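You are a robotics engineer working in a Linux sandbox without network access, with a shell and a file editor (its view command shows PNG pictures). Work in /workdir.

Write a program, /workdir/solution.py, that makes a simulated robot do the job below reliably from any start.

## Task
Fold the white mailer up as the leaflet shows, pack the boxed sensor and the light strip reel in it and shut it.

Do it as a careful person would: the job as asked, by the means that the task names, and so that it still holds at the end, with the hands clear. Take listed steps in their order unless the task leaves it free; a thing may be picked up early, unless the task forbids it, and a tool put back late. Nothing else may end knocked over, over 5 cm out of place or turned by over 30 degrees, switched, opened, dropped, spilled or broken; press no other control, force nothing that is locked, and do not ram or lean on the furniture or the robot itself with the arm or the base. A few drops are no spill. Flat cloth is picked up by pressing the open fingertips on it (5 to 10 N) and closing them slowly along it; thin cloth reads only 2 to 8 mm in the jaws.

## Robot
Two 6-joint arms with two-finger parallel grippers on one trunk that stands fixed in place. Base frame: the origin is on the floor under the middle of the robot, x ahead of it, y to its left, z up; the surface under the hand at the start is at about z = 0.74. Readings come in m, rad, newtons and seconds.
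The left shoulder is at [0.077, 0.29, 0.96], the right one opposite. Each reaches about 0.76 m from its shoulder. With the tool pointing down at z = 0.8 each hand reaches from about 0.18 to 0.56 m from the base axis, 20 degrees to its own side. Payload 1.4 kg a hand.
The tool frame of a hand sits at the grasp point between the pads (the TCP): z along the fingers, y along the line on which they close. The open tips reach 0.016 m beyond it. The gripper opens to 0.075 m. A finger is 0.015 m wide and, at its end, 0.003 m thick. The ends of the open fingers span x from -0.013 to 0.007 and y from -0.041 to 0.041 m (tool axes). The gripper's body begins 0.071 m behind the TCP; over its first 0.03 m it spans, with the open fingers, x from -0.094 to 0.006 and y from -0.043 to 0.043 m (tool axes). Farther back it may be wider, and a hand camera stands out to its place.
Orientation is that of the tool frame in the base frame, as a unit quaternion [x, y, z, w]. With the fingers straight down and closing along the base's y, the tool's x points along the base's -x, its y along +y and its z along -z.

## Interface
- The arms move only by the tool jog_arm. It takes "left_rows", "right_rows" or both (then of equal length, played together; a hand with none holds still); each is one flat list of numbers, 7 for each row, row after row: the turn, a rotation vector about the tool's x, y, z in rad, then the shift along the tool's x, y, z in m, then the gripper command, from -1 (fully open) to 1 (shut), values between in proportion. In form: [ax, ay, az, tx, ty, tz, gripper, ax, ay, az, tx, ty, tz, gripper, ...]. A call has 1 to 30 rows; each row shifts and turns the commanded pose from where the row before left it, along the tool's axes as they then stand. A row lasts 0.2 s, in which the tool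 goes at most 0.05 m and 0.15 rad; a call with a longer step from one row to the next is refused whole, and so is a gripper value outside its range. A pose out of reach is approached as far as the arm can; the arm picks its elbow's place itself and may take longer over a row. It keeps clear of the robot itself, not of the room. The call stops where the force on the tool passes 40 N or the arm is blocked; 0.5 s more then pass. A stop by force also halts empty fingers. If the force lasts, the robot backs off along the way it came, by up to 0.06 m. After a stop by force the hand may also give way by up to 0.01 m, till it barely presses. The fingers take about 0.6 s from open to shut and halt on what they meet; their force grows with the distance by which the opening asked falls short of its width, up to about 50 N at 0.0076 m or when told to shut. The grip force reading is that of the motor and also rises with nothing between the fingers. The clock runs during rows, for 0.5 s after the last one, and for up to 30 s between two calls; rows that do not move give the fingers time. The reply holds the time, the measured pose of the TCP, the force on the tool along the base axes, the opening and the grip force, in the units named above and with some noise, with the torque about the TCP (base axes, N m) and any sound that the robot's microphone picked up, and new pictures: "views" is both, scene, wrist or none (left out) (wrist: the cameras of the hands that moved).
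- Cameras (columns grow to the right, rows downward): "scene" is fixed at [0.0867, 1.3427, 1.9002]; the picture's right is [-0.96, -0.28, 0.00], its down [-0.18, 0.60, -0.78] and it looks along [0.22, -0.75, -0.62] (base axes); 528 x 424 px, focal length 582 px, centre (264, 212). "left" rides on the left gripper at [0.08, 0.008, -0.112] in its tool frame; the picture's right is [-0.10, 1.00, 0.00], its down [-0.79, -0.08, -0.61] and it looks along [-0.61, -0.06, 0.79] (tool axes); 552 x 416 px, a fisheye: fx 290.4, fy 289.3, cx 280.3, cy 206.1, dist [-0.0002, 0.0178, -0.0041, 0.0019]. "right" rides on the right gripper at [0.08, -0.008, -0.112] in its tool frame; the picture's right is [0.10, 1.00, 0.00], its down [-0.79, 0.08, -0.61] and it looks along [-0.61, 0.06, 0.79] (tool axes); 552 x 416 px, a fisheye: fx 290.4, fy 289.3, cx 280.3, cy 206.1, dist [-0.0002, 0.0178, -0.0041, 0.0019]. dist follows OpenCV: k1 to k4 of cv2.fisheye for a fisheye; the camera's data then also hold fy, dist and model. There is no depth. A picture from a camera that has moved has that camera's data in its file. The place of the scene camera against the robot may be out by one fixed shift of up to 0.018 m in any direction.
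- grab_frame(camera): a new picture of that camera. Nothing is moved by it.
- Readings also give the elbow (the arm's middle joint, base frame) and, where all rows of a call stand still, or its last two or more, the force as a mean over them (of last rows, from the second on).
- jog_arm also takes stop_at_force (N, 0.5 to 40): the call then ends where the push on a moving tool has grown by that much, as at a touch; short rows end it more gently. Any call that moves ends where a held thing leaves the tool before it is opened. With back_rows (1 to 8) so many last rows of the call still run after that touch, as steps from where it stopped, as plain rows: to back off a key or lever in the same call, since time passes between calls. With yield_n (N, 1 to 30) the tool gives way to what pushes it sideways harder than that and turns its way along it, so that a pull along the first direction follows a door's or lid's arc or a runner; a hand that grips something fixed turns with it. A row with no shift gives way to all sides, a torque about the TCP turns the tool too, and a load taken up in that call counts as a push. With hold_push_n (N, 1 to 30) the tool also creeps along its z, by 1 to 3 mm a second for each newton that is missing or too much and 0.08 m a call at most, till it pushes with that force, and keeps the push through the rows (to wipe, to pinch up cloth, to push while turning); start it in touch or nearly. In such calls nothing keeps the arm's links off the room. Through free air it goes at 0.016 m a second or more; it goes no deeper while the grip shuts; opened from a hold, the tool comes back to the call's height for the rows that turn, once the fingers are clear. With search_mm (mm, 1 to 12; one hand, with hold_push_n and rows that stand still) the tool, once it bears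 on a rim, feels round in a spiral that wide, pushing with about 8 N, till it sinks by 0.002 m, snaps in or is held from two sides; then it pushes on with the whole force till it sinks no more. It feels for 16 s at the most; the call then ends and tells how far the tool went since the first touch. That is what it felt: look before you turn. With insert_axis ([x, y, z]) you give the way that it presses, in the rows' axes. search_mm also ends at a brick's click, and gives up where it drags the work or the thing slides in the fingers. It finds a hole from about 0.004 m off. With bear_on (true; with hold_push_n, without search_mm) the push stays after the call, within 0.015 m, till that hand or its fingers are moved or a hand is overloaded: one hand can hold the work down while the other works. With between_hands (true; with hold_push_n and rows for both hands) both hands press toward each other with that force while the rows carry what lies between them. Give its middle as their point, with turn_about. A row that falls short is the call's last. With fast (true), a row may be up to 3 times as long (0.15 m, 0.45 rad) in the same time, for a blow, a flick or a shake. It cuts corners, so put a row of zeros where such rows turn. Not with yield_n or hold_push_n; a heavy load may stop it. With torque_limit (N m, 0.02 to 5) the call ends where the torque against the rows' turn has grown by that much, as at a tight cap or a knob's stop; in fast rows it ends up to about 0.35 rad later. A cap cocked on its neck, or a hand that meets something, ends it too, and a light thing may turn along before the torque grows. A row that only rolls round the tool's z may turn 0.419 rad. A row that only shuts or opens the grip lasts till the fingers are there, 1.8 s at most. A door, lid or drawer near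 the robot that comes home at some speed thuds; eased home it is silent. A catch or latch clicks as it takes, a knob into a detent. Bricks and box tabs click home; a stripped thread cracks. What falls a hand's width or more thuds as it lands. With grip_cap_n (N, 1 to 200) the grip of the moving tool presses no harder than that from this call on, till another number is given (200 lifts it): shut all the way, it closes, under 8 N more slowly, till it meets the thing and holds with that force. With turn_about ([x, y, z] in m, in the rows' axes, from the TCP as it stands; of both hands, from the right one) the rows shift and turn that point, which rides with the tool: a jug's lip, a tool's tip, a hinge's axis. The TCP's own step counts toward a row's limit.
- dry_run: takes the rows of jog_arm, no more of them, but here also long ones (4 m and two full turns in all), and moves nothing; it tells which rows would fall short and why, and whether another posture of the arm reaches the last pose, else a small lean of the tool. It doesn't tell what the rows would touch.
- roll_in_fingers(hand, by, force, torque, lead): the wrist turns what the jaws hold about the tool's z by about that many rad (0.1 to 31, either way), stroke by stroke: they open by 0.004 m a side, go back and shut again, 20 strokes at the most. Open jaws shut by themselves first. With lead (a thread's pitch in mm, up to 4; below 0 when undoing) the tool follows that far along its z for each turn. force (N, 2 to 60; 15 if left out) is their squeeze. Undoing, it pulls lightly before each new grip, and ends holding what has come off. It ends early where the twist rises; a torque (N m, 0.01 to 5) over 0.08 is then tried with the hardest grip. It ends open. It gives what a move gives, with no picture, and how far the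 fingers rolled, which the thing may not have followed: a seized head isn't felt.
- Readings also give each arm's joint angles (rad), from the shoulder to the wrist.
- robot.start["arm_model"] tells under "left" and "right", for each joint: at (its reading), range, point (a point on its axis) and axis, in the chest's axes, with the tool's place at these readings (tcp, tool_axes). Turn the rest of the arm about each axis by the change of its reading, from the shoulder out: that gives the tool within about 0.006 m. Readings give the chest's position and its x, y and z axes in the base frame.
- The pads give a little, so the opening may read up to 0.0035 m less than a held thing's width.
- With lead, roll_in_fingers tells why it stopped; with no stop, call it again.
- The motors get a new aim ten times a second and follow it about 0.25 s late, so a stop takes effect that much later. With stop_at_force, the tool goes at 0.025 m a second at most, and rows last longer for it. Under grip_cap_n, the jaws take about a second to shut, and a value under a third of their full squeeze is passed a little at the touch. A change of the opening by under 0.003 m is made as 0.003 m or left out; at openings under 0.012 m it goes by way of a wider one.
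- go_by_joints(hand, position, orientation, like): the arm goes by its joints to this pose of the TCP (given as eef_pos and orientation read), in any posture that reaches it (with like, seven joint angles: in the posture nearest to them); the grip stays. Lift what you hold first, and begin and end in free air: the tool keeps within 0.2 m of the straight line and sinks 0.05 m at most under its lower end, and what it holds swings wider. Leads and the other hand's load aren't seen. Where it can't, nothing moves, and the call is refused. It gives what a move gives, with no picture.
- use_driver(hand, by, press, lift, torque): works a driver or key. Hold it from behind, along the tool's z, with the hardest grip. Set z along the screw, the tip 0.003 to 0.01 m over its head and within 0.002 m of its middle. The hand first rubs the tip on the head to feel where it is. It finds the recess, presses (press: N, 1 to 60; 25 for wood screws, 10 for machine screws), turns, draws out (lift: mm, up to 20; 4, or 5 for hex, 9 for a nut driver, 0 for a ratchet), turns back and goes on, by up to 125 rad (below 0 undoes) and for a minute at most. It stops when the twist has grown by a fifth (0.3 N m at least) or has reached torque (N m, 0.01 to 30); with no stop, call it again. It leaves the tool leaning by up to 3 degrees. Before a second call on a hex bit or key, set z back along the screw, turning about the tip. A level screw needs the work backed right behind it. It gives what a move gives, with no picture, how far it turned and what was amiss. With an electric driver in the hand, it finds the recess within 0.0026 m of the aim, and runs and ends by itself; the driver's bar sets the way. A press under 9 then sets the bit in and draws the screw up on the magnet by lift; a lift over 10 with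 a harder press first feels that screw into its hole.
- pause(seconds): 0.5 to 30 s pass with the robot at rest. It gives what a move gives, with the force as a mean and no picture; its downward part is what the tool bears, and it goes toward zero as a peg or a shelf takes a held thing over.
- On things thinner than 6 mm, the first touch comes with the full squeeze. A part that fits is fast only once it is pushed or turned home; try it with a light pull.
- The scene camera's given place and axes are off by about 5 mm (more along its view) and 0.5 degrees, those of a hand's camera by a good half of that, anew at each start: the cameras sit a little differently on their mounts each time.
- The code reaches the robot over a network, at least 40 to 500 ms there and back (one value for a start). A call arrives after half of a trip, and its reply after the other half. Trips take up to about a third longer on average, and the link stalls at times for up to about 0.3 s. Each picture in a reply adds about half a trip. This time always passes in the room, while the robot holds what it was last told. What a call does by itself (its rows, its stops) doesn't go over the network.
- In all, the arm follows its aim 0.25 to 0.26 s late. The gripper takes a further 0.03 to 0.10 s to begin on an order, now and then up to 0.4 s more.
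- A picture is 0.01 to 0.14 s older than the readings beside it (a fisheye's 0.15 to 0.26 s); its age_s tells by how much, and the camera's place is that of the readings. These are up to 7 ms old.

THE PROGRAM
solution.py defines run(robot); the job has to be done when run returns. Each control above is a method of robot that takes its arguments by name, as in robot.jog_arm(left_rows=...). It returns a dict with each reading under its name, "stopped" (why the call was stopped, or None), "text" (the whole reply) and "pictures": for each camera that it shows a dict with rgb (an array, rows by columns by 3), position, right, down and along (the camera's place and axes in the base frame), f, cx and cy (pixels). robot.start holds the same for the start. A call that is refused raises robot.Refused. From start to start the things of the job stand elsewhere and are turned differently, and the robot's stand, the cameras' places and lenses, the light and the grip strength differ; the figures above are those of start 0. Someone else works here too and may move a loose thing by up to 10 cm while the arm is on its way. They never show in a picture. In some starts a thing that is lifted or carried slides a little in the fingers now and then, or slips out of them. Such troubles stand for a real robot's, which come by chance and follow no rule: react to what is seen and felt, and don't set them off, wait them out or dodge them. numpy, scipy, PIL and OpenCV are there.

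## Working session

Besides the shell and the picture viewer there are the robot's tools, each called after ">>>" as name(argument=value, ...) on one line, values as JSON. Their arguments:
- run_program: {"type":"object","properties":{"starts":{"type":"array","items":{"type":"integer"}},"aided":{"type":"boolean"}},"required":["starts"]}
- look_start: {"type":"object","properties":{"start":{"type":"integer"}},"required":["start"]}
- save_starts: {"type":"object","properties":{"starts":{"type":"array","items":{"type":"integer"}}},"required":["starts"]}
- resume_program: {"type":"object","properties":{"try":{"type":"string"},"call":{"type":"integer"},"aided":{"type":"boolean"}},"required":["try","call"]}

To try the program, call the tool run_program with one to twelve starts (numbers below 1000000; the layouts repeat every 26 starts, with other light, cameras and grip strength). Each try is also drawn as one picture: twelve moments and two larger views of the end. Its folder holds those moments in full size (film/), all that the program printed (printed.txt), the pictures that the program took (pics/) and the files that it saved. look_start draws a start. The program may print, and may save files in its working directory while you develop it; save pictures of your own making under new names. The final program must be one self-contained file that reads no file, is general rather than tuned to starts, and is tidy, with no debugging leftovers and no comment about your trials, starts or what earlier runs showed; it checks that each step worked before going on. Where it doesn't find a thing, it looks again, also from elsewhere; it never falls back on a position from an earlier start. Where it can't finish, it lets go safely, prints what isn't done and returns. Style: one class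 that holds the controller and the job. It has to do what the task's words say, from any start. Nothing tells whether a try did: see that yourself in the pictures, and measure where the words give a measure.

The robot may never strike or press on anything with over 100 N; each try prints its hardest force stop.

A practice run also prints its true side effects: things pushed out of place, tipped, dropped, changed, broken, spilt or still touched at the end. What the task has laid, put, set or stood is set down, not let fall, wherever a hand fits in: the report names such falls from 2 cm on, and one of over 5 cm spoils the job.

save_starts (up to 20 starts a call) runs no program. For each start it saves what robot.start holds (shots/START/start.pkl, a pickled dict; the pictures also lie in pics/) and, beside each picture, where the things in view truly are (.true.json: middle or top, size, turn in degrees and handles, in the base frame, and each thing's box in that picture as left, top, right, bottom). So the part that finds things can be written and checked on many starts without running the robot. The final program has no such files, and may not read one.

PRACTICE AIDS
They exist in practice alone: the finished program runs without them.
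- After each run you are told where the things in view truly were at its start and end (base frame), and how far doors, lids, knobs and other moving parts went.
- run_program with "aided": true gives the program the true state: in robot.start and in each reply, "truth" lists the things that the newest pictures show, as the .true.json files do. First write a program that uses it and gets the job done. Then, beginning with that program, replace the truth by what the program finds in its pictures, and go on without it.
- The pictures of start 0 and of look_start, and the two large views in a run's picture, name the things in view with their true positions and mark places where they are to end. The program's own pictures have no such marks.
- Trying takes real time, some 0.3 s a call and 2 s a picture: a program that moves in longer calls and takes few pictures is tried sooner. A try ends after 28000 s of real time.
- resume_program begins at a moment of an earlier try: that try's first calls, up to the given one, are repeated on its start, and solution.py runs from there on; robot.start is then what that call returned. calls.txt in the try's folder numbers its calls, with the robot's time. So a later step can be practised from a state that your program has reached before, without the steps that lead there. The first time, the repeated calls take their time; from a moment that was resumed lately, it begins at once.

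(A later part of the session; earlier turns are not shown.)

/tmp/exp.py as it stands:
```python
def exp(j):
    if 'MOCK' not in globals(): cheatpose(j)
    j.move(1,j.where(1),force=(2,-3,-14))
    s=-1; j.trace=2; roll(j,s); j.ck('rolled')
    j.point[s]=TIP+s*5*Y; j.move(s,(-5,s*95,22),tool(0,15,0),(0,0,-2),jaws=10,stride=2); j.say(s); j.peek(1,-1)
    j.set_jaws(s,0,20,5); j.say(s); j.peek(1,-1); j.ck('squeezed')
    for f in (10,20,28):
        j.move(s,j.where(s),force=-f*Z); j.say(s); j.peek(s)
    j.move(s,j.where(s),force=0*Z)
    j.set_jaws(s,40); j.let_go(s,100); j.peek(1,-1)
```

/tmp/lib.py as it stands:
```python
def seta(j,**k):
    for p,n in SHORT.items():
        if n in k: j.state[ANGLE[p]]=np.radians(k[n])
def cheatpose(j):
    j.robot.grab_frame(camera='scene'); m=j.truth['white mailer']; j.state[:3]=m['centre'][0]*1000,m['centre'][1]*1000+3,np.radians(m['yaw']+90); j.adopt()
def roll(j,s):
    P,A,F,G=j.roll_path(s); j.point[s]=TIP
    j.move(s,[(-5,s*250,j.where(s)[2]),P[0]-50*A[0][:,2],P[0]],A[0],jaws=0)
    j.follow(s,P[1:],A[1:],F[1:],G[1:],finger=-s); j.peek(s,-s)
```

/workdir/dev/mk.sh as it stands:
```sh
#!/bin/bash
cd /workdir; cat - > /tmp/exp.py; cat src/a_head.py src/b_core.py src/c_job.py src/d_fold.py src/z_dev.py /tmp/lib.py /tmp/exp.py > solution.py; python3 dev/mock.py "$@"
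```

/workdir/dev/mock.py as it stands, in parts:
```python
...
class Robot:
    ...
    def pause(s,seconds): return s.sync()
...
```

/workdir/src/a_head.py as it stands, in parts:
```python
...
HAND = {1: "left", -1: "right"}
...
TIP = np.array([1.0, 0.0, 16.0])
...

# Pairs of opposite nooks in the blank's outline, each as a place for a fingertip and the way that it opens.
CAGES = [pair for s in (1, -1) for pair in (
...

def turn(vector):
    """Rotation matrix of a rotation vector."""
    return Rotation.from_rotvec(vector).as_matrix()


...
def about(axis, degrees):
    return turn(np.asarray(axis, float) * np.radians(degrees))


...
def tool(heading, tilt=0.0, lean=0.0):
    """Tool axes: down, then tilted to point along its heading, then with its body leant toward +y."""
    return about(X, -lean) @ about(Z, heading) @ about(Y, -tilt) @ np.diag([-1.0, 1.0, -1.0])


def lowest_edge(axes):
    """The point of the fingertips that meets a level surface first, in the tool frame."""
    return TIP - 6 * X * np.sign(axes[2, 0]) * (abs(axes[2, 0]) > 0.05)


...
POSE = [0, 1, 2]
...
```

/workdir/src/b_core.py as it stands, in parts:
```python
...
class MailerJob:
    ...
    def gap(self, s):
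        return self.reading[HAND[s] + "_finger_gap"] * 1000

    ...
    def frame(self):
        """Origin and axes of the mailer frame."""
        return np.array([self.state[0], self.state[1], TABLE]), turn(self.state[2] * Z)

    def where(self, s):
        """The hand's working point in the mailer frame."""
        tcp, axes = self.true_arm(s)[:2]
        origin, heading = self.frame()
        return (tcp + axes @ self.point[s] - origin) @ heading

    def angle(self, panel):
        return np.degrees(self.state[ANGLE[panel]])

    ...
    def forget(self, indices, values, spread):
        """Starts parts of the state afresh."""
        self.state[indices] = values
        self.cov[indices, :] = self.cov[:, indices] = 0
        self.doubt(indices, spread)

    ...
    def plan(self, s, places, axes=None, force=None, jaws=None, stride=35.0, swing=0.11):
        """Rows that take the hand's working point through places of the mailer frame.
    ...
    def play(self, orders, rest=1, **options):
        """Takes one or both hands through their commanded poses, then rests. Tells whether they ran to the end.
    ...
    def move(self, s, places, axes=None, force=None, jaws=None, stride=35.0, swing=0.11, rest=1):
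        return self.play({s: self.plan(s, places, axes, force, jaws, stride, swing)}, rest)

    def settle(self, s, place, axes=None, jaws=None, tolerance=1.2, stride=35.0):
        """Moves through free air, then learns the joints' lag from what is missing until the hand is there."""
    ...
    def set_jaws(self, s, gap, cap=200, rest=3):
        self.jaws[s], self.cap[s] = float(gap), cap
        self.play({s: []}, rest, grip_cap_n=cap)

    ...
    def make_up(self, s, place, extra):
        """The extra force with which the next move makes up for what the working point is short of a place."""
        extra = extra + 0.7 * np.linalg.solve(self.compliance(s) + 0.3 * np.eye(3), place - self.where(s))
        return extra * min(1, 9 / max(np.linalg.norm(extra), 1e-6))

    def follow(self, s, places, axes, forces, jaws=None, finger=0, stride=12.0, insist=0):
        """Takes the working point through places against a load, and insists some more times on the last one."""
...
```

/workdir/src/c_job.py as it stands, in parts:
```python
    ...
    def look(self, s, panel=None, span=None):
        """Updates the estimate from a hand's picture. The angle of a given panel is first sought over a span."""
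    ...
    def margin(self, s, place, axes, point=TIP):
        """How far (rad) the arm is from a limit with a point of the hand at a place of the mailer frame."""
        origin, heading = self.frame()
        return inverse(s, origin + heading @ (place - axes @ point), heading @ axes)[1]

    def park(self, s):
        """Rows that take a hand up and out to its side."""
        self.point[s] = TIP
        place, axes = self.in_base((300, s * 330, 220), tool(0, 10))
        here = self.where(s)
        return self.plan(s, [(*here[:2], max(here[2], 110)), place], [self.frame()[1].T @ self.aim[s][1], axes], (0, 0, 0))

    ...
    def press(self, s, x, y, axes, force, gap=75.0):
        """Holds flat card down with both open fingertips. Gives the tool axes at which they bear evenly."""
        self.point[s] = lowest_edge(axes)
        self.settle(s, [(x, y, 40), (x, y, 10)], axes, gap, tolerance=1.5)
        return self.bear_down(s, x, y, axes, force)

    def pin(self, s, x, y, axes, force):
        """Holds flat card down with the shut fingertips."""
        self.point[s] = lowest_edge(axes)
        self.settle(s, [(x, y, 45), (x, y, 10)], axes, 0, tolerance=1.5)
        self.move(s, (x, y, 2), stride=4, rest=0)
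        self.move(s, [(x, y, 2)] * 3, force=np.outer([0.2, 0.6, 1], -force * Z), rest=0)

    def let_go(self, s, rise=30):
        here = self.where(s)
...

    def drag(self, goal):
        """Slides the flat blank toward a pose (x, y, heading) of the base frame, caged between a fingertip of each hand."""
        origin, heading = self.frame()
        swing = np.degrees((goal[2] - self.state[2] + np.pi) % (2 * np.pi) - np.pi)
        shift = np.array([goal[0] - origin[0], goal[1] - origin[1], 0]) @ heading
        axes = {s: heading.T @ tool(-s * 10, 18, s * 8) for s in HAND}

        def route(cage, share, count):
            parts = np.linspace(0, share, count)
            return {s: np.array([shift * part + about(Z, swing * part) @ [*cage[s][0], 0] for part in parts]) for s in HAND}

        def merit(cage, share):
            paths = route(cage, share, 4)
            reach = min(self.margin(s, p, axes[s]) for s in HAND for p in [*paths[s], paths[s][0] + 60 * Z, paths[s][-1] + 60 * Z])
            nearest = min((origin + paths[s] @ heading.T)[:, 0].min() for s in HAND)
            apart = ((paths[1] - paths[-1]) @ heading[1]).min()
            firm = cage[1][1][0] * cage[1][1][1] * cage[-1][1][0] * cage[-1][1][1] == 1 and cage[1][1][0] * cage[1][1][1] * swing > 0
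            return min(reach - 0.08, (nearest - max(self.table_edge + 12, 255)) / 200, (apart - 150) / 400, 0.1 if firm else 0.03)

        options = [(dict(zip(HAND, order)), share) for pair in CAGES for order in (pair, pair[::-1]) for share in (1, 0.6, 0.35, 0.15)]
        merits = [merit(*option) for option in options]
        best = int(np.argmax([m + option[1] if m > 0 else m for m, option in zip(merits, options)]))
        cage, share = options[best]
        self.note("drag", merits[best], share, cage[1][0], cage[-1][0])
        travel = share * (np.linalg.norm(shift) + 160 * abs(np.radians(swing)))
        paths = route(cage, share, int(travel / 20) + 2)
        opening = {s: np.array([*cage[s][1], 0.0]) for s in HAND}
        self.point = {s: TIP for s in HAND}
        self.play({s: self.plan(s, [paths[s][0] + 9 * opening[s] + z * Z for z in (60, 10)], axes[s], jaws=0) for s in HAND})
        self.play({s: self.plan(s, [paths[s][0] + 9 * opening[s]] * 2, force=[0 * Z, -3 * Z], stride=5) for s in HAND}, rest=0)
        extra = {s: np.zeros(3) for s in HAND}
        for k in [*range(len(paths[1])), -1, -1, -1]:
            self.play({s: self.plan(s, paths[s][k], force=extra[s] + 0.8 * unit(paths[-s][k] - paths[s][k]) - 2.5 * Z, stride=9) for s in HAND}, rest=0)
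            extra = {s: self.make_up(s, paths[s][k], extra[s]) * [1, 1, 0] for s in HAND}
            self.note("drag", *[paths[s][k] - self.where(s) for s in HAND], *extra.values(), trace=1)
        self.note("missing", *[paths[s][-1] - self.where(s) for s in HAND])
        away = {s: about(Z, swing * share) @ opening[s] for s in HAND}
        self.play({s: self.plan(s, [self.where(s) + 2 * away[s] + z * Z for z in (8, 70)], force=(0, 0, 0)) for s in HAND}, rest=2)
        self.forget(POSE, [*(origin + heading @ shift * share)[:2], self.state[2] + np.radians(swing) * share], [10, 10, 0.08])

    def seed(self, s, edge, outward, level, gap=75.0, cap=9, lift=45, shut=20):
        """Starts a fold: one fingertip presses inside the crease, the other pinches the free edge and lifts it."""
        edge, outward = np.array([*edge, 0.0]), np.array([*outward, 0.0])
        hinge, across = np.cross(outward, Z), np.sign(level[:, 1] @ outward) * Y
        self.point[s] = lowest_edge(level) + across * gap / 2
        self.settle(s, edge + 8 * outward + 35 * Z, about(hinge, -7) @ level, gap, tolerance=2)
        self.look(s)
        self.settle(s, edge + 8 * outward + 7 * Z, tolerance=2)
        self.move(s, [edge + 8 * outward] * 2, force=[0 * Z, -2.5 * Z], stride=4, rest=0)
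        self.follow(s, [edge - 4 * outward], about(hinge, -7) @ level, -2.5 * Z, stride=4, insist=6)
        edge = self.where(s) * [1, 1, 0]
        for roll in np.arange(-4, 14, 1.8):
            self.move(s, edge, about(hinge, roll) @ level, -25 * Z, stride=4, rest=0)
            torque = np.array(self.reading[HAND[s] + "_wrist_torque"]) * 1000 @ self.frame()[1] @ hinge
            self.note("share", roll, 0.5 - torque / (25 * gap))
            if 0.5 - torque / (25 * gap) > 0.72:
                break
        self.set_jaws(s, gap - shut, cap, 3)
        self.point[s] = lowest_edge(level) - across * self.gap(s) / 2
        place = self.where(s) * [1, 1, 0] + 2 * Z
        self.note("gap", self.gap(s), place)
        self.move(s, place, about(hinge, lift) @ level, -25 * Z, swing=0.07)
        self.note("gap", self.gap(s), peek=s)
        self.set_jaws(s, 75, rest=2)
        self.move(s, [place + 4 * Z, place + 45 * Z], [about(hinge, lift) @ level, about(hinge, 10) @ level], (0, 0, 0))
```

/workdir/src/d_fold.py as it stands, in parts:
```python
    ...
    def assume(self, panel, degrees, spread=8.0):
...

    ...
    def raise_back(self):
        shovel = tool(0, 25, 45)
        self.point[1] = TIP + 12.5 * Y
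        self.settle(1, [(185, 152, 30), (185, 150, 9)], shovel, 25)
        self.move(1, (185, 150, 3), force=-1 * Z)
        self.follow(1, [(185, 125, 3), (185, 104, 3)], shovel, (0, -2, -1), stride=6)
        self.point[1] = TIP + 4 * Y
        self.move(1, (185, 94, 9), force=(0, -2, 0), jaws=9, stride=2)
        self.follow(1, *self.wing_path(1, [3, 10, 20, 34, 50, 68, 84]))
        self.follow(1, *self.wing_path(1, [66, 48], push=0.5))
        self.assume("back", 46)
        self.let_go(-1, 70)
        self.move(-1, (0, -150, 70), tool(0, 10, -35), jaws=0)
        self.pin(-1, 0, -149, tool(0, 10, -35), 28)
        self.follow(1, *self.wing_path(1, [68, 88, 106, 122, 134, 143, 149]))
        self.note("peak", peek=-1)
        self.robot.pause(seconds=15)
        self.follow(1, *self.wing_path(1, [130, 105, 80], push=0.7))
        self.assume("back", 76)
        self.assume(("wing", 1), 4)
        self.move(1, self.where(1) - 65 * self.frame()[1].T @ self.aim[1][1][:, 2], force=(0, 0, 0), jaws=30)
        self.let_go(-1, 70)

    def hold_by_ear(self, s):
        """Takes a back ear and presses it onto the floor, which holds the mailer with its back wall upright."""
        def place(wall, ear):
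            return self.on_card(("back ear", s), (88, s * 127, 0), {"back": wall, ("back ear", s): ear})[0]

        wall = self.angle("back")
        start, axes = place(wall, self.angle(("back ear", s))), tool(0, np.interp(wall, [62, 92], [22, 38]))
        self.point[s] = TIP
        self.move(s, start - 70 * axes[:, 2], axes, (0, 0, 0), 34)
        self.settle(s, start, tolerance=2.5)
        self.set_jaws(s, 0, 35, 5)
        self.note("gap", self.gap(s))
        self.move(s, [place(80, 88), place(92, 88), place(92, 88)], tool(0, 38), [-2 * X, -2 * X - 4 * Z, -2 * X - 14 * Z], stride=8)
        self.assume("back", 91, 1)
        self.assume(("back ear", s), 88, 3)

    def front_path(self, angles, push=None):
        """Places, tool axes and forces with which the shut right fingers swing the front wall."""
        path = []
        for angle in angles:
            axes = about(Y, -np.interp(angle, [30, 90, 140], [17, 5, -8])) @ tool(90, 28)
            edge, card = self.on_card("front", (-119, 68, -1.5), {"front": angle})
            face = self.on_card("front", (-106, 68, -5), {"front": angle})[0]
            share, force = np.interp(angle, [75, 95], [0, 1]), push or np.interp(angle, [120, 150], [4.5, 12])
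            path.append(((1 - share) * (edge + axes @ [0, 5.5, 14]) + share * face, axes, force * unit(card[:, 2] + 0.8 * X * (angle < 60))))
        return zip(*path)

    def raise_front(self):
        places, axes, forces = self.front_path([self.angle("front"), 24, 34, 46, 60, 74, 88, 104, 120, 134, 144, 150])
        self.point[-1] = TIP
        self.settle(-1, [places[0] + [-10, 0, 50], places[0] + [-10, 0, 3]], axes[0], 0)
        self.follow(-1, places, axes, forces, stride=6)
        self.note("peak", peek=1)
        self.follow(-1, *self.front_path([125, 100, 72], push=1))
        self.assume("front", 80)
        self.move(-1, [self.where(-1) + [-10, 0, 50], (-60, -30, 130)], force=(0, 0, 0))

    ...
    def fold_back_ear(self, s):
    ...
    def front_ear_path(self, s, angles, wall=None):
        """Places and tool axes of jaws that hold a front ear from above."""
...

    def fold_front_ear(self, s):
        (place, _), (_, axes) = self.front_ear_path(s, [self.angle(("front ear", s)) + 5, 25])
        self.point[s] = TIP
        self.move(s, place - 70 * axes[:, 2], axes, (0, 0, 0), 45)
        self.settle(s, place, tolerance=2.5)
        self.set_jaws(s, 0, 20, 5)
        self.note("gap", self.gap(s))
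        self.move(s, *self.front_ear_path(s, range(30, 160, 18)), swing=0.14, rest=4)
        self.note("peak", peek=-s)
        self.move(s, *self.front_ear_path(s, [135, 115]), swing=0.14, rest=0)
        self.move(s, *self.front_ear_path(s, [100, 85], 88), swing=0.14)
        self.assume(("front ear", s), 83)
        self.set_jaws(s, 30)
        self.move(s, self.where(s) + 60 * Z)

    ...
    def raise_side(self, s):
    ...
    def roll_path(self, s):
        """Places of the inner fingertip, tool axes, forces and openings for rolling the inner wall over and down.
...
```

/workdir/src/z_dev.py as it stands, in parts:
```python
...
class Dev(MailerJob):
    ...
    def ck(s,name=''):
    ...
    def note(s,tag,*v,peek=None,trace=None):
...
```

>>> resume_program(try="047_start11", call=348, aided=true)

```text
start 11: the program ran to its end; ended at 499 s after 60 calls; force stops 0; side effects: kit mailer left back ear is still touched; picture: runs/051_start11/film.png
truly, at the start (base frame, m): white mailer middle [0.413, 0.002, 0.741], turned -74.0 degrees; boxed sensor middle [0.352, 0.436, 0.749], turned -175.0 degrees; white mailer inside top [0.417, 0.003, 0.743], turned -74.0 degrees; light strip reel middle [0.461, -0.386, 0.748], turned -156.0 degrees; white mailer right front ear middle [0.36, -0.132, 0.741], turned to -0.0 degrees (shut 90.0, open 0.0); white mailer right outer wall middle [0.447, -0.118, 0.741], turned to -0.0 degrees (shut 90.0, open 0.0); white mailer right wall top middle [0.456, -0.152, 0.741], turned to 0.0 degrees (shut 90.0, open 0.0); white mailer right inner wall middle [0.465, -0.185, 0.741], turned to 0.0 degrees (shut 90.0, open 0.0); white mailer left inner wall middle [0.361, 0.189, 0.741], turned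 to 0.0 degrees (shut 90.0, open 0.0); white mailer left wall top middle [0.37, 0.156, 0.741], turned to 0.0 degrees (shut 90.0, open 0.0); white mailer front wall middle [0.329, -0.021, 0.741], turned to 0.0 degrees (shut 90.0, open 0.0); white mailer left outer wall middle [0.379, 0.123, 0.741], turned to -0.0 degrees (shut 90.0, open 0.0); white mailer left front ear middle [0.299, 0.09, 0.741], turned to -0.0 degrees (shut 90.0, open 0.0); white mailer left back ear middle [0.466, 0.136, 0.741], turned to 0.0 degrees (shut 90.0, open 0.0); white mailer right back ear middle [0.527, -0.085, 0.741], turned to 0.0 degrees (shut 90.0, open 0.0); white mailer back wall middle [0.498, 0.026, 0.741], turned to -0.0 degrees (shut 90.0, open 0.0)
truly, at the end (base frame, m): white mailer middle [0.376, -0.002, 0.742], turned -80.0 degrees; boxed sensor middle [0.352, 0.436, 0.749], turned -175.0 degrees; white mailer inside top [0.38, -0.001, 0.743], turned -80.0 degrees; light strip reel middle [0.461, -0.386, 0.748], turned -156.0 degrees; white mailer left back ear middle [0.392, 0.094, 0.773], turned to 86.1 degrees (shut 90.0, open 0.0); white mailer left outer wall middle [0.355, 0.115, 0.76], turned to 35.9 degrees (shut 90.0, open 0.0); white mailer left front ear middle [0.321, 0.082, 0.777], turned to 84.3 degrees (shut 90.0, open 0.0); white mailer left wall top middle [0.35, 0.143, 0.781], turned to 0.5 degrees (shut 90.0, open 0.0); white mailer left inner wall middle [0.346, 0.163, 0.808], turned to 18.6 degrees (shut 90.0, open 0.0); white mailer right inner wall middle [0.395, -0.106, 0.811], turned to 72.4 degrees (shut 90.0, open 0.0); white mailer right lid wing middle [0.458, -0.094, 0.86], turned to 1.4 degrees (shut 90.0, open 0.0); white mailer left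 lid wing middle [0.42, 0.113, 0.86], turned to 3.4 degrees (shut 90.0, open 0.0); white mailer right wall top middle [0.399, -0.133, 0.794], turned to 30.9 degrees (shut 90.0, open 0.0); white mailer back wall middle [0.433, 0.008, 0.773], turned to 86.4 degrees (shut 90.0, open 0.0); white mailer right front ear middle [0.353, -0.1, 0.777], turned to 85.2 degrees (shut 90.0, open 0.0); white mailer front wall middle [0.313, -0.013, 0.772], turned to 76.3 degrees (shut 90.0, open 0.0)
truly, parts that move: white mailer right front ear turns from 90 (shut) to 0 (open) degrees: -0 at the start, -0 to 95 on the way, 85.2 at the end; white mailer right outer wall turns from 90 (shut) to 0 (open) degrees: -0 at the start, -0 to 90.5 on the way, 89 at the end; white mailer right wall top turns from 90 (shut) to 0 (open) degrees: 0 at the start, 0 to 61 on the way, 30.9 at the end; white mailer right inner wall turns from 90 (shut) to 0 (open) degrees: 0 at the start, 0 to 123.2 on the way, 72.4 at the end; white mailer left inner wall turns from 90 (shut) to 0 (open) degrees: 0 at the start, 0 to 18.6 on the way, 18.6 at the end; white mailer left wall top turns from 90 (shut) to 0 (open) degrees: 0 at the start, 0 to 0.5 on the way, 0.5 at the end; white mailer front wall turns from 90 (shut) to 0 (open) degrees: 0 at the start, 0 to 80.6 on the way, 76.3 at the end; white mailer left outer wall turns from 90 (shut) to 0 (open) degrees: -0 at the start, -0 to 35.9 on the way, 35.9 at the end
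   Rbe=85 Ro=58 [  -5.  -136.2   74. ] [ 2.3 -1.6 -3.1] [0.  2.  0.3]
   Rbe=87 Ro=73 [  -5.  -114.5   83. ] [ 1.8 -1.3 -2.6] [ 0.4  2.2 -0.8]
   Rfe=90 Rbe=90 Ro=90 Ri=26 [ -5.  -88.8  85.4] [ 0.3 -2.3 -1.9] [ 0.7  2.2 -2.1]
   Rfe=90 Rbe=90 Ro=90 Rt=9 Ri=34 [ -5.  -84.6  83.2] [ 0.8 -0.3  2.4] [ 0.6  4.1 -4.7]
   Rfe=91 Rbe=90 Ro=90 Rt=18 Ri=44 [ -5.  -81.   80.9] [0.8 0.2 4. ] [ 0.5  5.3 -8.3]
   Rfe=93 Rbe=89 Ro=89 Rt=56 Ri=47 [ -5.  -76.5  76.3] [0.1 1.5 5.1] [  0.3   2.7 -10.8]
   Rfe=94 Rbe=89 Ro=89 Rt=61 Ri=55 [ -5.  -73.7  70.6] [-0.1  5.5  7. ] [ -0.   -1.3 -11.5]
   Rfe=95 Rbe=90 Ro=90 Rt=58 Ri=68 [ -5.  -72.8  64.3] [0.  4.  3.4] [ -0.2  -1.4 -11.1]
   Rfe=91 Rbe=89 Ro=89 Rt=54 Ri=84 [ -5.  -73.8  58.2] [1.4 0.2 6.9] [ -0.1  -0.6 -11.4]
   Rfe=89 Rbe=89 Ro=88 Rt=53 Ri=82 [ -5.  -64.2  51.5] [3.2 3.1 2.2] [-0.6 -1.7 -1.5]
   Rfe=89 Rbe=89 Ro=88 Rt=52 Ri=81 [ -5.  -58.5  39.4] [ 0.6 -3.9 -3.5] [-0.2 -0.9  0.3]
   Rfe=89 Rbe=89 Ro=89 Rt=48 Ri=99 [ -5.  -64.7  29.2] [-3.6  0.4 -6.5] [ 0.1 -1.2  0.7]
  #1  F=76 B=86 Lfe=84 Lbe=88 Lo=36 Li=19 Lw=3 Rfe=89 Ro=89 Rt=48 Ri=99 | 371 4 8.0 d [ 3. -4.] 1.0 
CK rolled 390 484.4
   r [ -0.3 -95.2  27.7] F [-3.  -2.7  4.1] g11.5
  #3  F=77 B=87 Lfe=84 Lbe=87 Lo=36 Li=19 Lw=3 Rfe=90 Rbe=90 Ro=90 Rt=51 Ri=123 | 371 4 8.0 d [ 4. -5.] 2.0 
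   r [ -0.3 -95.3  27.7] F [-2.5 -1.   3.7] g11.5
  #5  F=78 B=87 Lfe=84 Lbe=87 Lo=36 Li=19 Lw=3 Rfe=90 Rbe=90 Ro=90 Rt=51 Ri=123 | 371 4 8.0 d [ 4. -5.] 2.0 
CK squeezed 397 489.6
   r [ -2.8 -96.6  26.4] F [-1. -1.  1.] g9.7
  #6  F=79 B=87 Lfe=84 Lbe=88 Lo=36 Li=19 Lw=3 Rfe=90 Rbe=90 Ro=90 Rt=54 Ri=123 | 371 4 8.0 d [ 3. -4.] 1.0 
   r [ -4.  -96.4  25.8] F [ 1.7 -0.8 17. ] g9.2
  #7  F=80 B=87 Lfe=84 Lbe=88 Lo=36 Li=19 Lw=3 Rfe=90 Rbe=90 Ro=90 Rt=56 Ri=122 | 371 4 8.0 d [ 3. -4.] 1.0 
   r [ -6.9 -97.3  24. ] F [ 1.5 -1.1 22.4] g8.3
  #8  F=80 B=87 Lfe=84 Lbe=88 Lo=36 Li=19 Lw=3 Rfe=90 Rbe=90 Ro=90 Rt=58 Ri=122 | 371 4 8.0 d [ 3. -4.] 1.0 
  #10  F=76 B=86 LID=-1 Lfe=84 Lbe=86 Lo=36 Li=19 Lw=3 Rfe=85 Rt=31 Ri=72 Rw=1 | 371 4 8.0 d [ 5. -6.] 2.0
```

```bash
cd /workdir; python3 - <<'E'
a_=open('src/a_head.py').read()
i=a_.index('# Pairs of opposite nooks'); k=a_.index('\n\ndef turn')
a_=a_[:i]+'''# Places on the flat blank, well inside its outline, by which it can be slid.
GRIPS = [(x, s * y, 0) for s in HAND for x, y in [(0, 190), (0, 130), (0, 45), (-88, 110), (-88, 50), (88, 110), (88, 45), (180, 100), (180, 40), (255, 45)]]
'''+a_[k:]
open('src/a_head.py','w').write(a_)
c=open('src/c_job.py').read()
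a=c.index('    def drag'); z=c.index('    def seed')
c=c[:a]+'''    def drag(self, goal):
        """Slides the flat blank toward a pose (x, y, heading) of the base frame under a fingertip of each hand."""
        origin, heading = self.frame()
        swing = np.degrees((goal[2] - self.state[2] + np.pi) % (2 * np.pi) - np.pi)
        shift = np.array([goal[0] - origin[0], goal[1] - origin[1], 0]) @ heading
        axes = {s: heading.T @ tool(-s * 10, 8, s * 6) for s in HAND}

        def route(grip, share, count=4):
            return np.array([shift * part + about(Z, swing * part) @ grip + 3 * Z for part in np.linspace(0, share, count)])

        def room(s, path):
            reach = min(self.margin(s, place + lift * Z, axes[s]) for place in path for lift in (-25, 60))
            return min(reach - 0.1, ((origin + path @ heading.T)[:, 0].min() - max(self.table_edge + 15, 310)) / 200)

        best = -np.inf, None, None
        for share in (1, 0.6, 0.35, 0.15):
            routes = [route(grip, share) for grip in GRIPS]
            rooms = {s: [room(s, path) for path in routes] for s in HAND}
            for i, j in np.ndindex(len(GRIPS), len(GRIPS)):
                apart = ((routes[i] - routes[j]) @ heading[1]).min()
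                merit = min(rooms[1][i], rooms[-1][j], (apart - 160) / 600)
                best = max(best, (merit + share * (merit > 0), share, {1: GRIPS[i], -1: GRIPS[j]}), key=lambda option: option[0])
        _, share, grips = best
        self.note("drag", *best[:2], *grips.values())
        paths = {s: route(grips[s], share, int(share * (np.linalg.norm(shift) + 160 * abs(np.radians(swing))) / 18) + 2) for s in HAND}
        self.point = {s: lowest_edge(axes[s]) for s in HAND}
        self.play({s: self.plan(s, [paths[s][0] + z * Z for z in (60, 9)], axes[s], jaws=0) for s in HAND})
        self.play({s: self.plan(s, [paths[s][0]] * 3, force=np.outer([0, -2, -5], Z), stride=4) for s in HAND}, rest=0)
        first, extra = {s: self.where(s) for s in HAND}, {s: np.zeros(3) for s in HAND}
        for k in [*range(1, len(paths[1])), -1, -1, -1]:
            ahead = {s: paths[s][k] + first[s] - paths[s][0] for s in HAND}
            self.play({s: self.plan(s, ahead[s], force=extra[s] - 5 * Z, stride=9) for s in HAND}, rest=0)
            extra = {s: self.make_up(s, ahead[s], extra[s]) for s in HAND}
            self.note("drag", *[ahead[s] - self.where(s) for s in HAND], *extra.values(), trace=1)
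        last = {s: self.where(s) for s in HAND}
        self.play({s: self.plan(s, [last[s] + z * Z for z in (0, 8, 70)], force=(0, 0, 0)) for s in HAND}, rest=2)
        before, after = (complex(*(each[1] - each[-1])[:2]) for each in (first, last))
        turned = np.angle(after / before)
        moved = (last[1] + last[-1] - turn(turned * Z) @ (first[1] + first[-1])) / 2
        self.forget(POSE, [*(origin + heading @ moved)[:2], self.state[2] + turned], [10, 10, 0.08])
        self.note("expected", self.state[:2], np.degrees(self.state[2]))

'''+c[z:]
c=c.replace("gap=75.0, cap=9, lift=45, shut=20):","gap=75.0, lift=45):").replace("self.set_jaws(s, gap - shut, cap, 3)","self.set_jaws(s, gap - 9, 12, 3)")
open('src/c_job.py','w').write(c)
d=open('src/d_fold.py').read()
d=d.replace("self.robot.pause(seconds=15)","self.robot.pause(seconds=3)")
d=d.replace("np.interp(angle, [120, 150], [4.5, 12])","np.interp(angle, [120, 145, 162], [4.5, 10, 20])")
d=d.replace('''120, 134, 144, 150])''','''120, 134, 144, 152, 158, 162])''').replace('''        self.note("peak", peek=1)
        self.follow(-1, *self.front_path([125, 100, 72], push=1))
        self.assume("front", 80)''','''        self.robot.pause(seconds=2)
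        self.note("peak", self.where(-1), peek=1)
        self.follow(-1, *self.front_path([150, 128, 104, 80], push=1))
        self.assume("front", 90)
        for s in HAND:
            self.assume(("front ear", s), -30, 12)''')
d=d.replace('''[self.angle(("front ear", s)) + 5, 25])''','''[max(self.angle(("front ear", s)) + 20, -10), 22])''').replace("axes, (0, 0, 0), 45)\n        self.settle(s, place, tolerance=2.5)","axes, (0, 0, 0), 60)\n        self.settle(s, place, tolerance=2.5)")
d=d.replace("self.front_ear_path(s, range(30, 160, 18))","self.front_ear_path(s, range(30, 160, 18), 87)").replace("self.front_ear_path(s, [135, 115])","self.front_ear_path(s, [135, 115], 87)").replace("[100, 85], 88)","[100, 85], 92)")
d=d.replace("[-2 * X, -2 * X - 4 * Z, -2 * X - 14 * Z], stride=8)","[-X, -X - 4 * Z, -10 * Z], stride=8)").replace("place(92, 88)], tool(0, 38)","place(92, 88)], tool(0, 38, -s * 3)")
d+='''
    def lock_side(self, s):
        places, axes, forces, gaps = self.roll_path(s)
        self.point[s] = TIP
        self.move(s, [(-5, s * 250, self.where(s)[2]), places[0] - 50 * axes[0][:, 2], places[0]], axes[0], jaws=0)
        self.follow(s, places[1:], axes[1:], forces[1:], gaps[1:], finger=-s)
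        self.point[s] = TIP + s * 5 * Y
        self.move(s, (-5, s * 95, 22), tool(0, 15), -2 * Z, jaws=10, stride=2)
        self.note("shut", self.gap(s), self.where(s), peek=s)
        self.set_jaws(s, 0, 20, 5)
        self.note("squeezed", self.gap(s), self.where(s), peek=s)
'''
open('src/d_fold.py','w').write(d)
E
cat >> /tmp/lib.py <<'E'
def seeds(j):
    j.play({1:j.park(1)}); j.point[-1]=TIP; j.move(-1,(0,-190,70),tool(0,0)); j.seed(-1,(0,-223.5),(0,-1),tool(0,0)); j.look(-1,('inner',-1),(0,40))
    j.point[-1]=TIP; j.move(-1,(-80,-45,90),tool(90,30)); j.seed(-1,(-119,-45),(-1,0),tool(90,30)); j.look(-1,'front',(0,40))
    j.play({-1:j.park(-1),1:j.plan(1,(0,190,90),tool(0,0))}); j.seed(1,(0,223.5),(0,1),tool(0,0)); j.look(1,('inner',1),(0,40))
    j.point[1]=TIP; j.move(1,(170,100,70),tool(0,40)); j.seed(1,(176,136),(0,1),tool(0,40),66,35); j.look(1,('wing',1),(0,40))
def walls(j):
    j.point[1]=TIP; j.play({1:j.plan(1,(185,170,90),tool(0,25,45),jaws=0),-1:j.plan(-1,(-20,-20,80),tool(0,25))})
    j.look(-1); j.press(-1,-20,-10,tool(0,25),20); j.raise_back(); j.point[1]=TIP
    j.play({1:j.plan(1,(-10,190,130),tool(0,12,32),jaws=0),-1:j.plan(-1,(-80,-60,130),tool(70,20),jaws=0)}); j.look(1); j.look(-1); j.ck('back')
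    j.pin(1,-15,149,tool(0,12,32),26); j.raise_front(); j.look(-1); j.ck('front')
def ears(j):
    j.move(-1,(0,-200,150),tool(0,10,-30)); j.look(-1)
    j.fold_back_ear(-1); j.look(-1); j.fold_front_ear(-1); j.look(-1)
    j.let_go(1,80); j.move(-1,(-15,-150,110),tool(0,12,-32),jaws=0); j.pin(-1,-15,-149,tool(0,12,-32),26); j.look(1)
    j.fold_back_ear(1); j.look(1); j.fold_front_ear(1); j.look(1); j.ck('ears')
def side1(j):
    j.let_go(-1,70); j.move(-1,(-5,-240,100),tool(0,15,-45)); j.move(1,(-10,90,140),tool(0,20)); j.look(1)
    j.hold_by_ear(1); j.look(-1); j.raise_side(-1); j.look(-1); j.ck('raised')
E
for x in 385 400 415; do echo x=$x; dev/mk.sh ck30.7 <<E
def exp(j):
    j.state[:3]=$x,0,0; seeds(j); walls(j); ears(j); side1(j); j.lock_side(-1)
E
done
```

```text
x=385
2:walls/raise_back l Lw=1 cmdtrunk=5 ik=7
2:walls/raise_front r trunk=11 cmdtrunk=9
2:ears/fold_back_ear r Rbe=4 Rw=1
2:ears/fold_front_ear r Rw=1 LID=2
2:ears/fold_back_ear l Lbe=3 Lw=0
2:ears/fold_front_ear l Lw=1 LID=2
2:side1/raise_side r Ri=1 Rw=1 TUCK=1 LID=1
2:lock_side r Ri=0 Rw=0 Rt=3 LID=0 TUCK=2
mock t=321
x=400
2:walls/raise_back l Lw=1
2:ears/fold_back_ear r Rbe=4 Rw=1
2:ears/fold_front_ear r Rw=1 LID=2
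2:ears/fold_back_ear l Lbe=3 Lw=0
2:ears/fold_front_ear l Lw=1 LID=2
2:side1/raise_side r Ri=1 Rw=1 TUCK=1 LID=1
2:lock_side r Ri=0 Rw=0 Rt=3 LID=0 TUCK=2
mock t=321
x=415
2:seeds/seed r ik=4 cmdik=0
2:seeds/seed l ik=4 cmdik=0
2:walls/raise_back l Lw=1
2:ears/fold_back_ear r Rbe=4 Rw=1
2:ears/fold_front_ear r Rw=1 LID=2
2:ears/fold_back_ear l Lbe=3 Lw=0
2:ears/fold_front_ear l Lw=1 LID=2
2:side1/raise_side r Ri=1 Rw=1 TUCK=1 LID=1
2:lock_side r Ri=0 Rw=0 Rt=3 LID=0 TUCK=2
mock t=322
```

```bash
cd /workdir; ls; wc -l src/*.py; cat dev/mk.sh; cat /tmp/lib.py
```

```text
ck
dev
pics
runs
shots
solution.py
src
start0
  214 src/a_head.py
  409 src/b_core.py
  174 src/c_job.py
  175 src/d_fold.py
   74 src/z_dev.py
 1046 total
#!/bin/bash
cd /workdir; cat - > /tmp/exp.py; cat src/a_head.py src/b_core.py src/c_job.py src/d_fold.py src/z_dev.py /tmp/lib.py /tmp/exp.py > solution.py; python3 dev/mock.py "$@"
def seta(j,**k):
    for p,n in SHORT.items():
        if n in k: j.state[ANGLE[p]]=np.radians(k[n])
def cheatpose(j):
    j.robot.grab_frame(camera='scene'); m=j.truth['white mailer']; j.state[:3]=m['centre'][0]*1000,m['centre'][1]*1000+3,np.radians(m['yaw']+90); j.adopt()
def roll(j,s):
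    P,A,F,G=j.roll_path(s); j.point[s]=TIP
    j.move(s,[(-5,s*250,j.where(s)[2]),P[0]-50*A[0][:,2],P[0]],A[0],jaws=0)
    j.follow(s,P[1:],A[1:],F[1:],G[1:],finger=-s); j.peek(s,-s)
def seeds(j):
    j.play({1:j.park(1)}); j.point[-1]=TIP; j.move(-1,(0,-190,70),tool(0,0)); j.seed(-1,(0,-223.5),(0,-1),tool(0,0)); j.look(-1,('inner',-1),(0,40))
    j.point[-1]=TIP; j.move(-1,(-80,-45,90),tool(90,30)); j.seed(-1,(-119,-45),(-1,0),tool(90,30)); j.look(-1,'front',(0,40))
    j.play({-1:j.park(-1),1:j.plan(1,(0,190,90),tool(0,0))}); j.seed(1,(0,223.5),(0,1),tool(0,0)); j.look(1,('inner',1),(0,40))
    j.point[1]=TIP; j.move(1,(170,100,70),tool(0,40)); j.seed(1,(176,136),(0,1),tool(0,40),66,35); j.look(1,('wing',1),(0,40))
def walls(j):
    j.point[1]=TIP; j.play({1:j.plan(1,(185,170,90),tool(0,25,45),jaws=0),-1:j.plan(-1,(-20,-20,80),tool(0,25))})
    j.look(-1); j.press(-1,-20,-10,tool(0,25),20); j.raise_back(); j.point[1]=TIP
    j.play({1:j.plan(1,(-10,190,130),tool(0,12,32),jaws=0),-1:j.plan(-1,(-80,-60,130),tool(70,20),jaws=0)}); j.look(1); j.look(-1); j.ck('back')
    j.pin(1,-15,149,tool(0,12,32),26); j.raise_front(); j.look(-1); j.ck('front')
def ears(j):
    j.move(-1,(0,-200,150),tool(0,10,-30)); j.look(-1)
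    j.fold_back_ear(-1); j.look(-1); j.fold_front_ear(-1); j.look(-1)
    j.let_go(1,80); j.move(-1,(-15,-150,110),tool(0,12,-32),jaws=0); j.pin(-1,-15,-149,tool(0,12,-32),26); j.look(1)
    j.fold_back_ear(1); j.look(1); j.fold_front_ear(1); j.look(1); j.ck('ears')
def side1(j):
    j.let_go(-1,70); j.move(-1,(-5,-240,100),tool(0,15,-45)); j.move(1,(-10,90,140),tool(0,20)); j.look(1)
    j.hold_by_ear(1); j.look(-1); j.raise_side(-1); j.look(-1); j.ck('raised')
```

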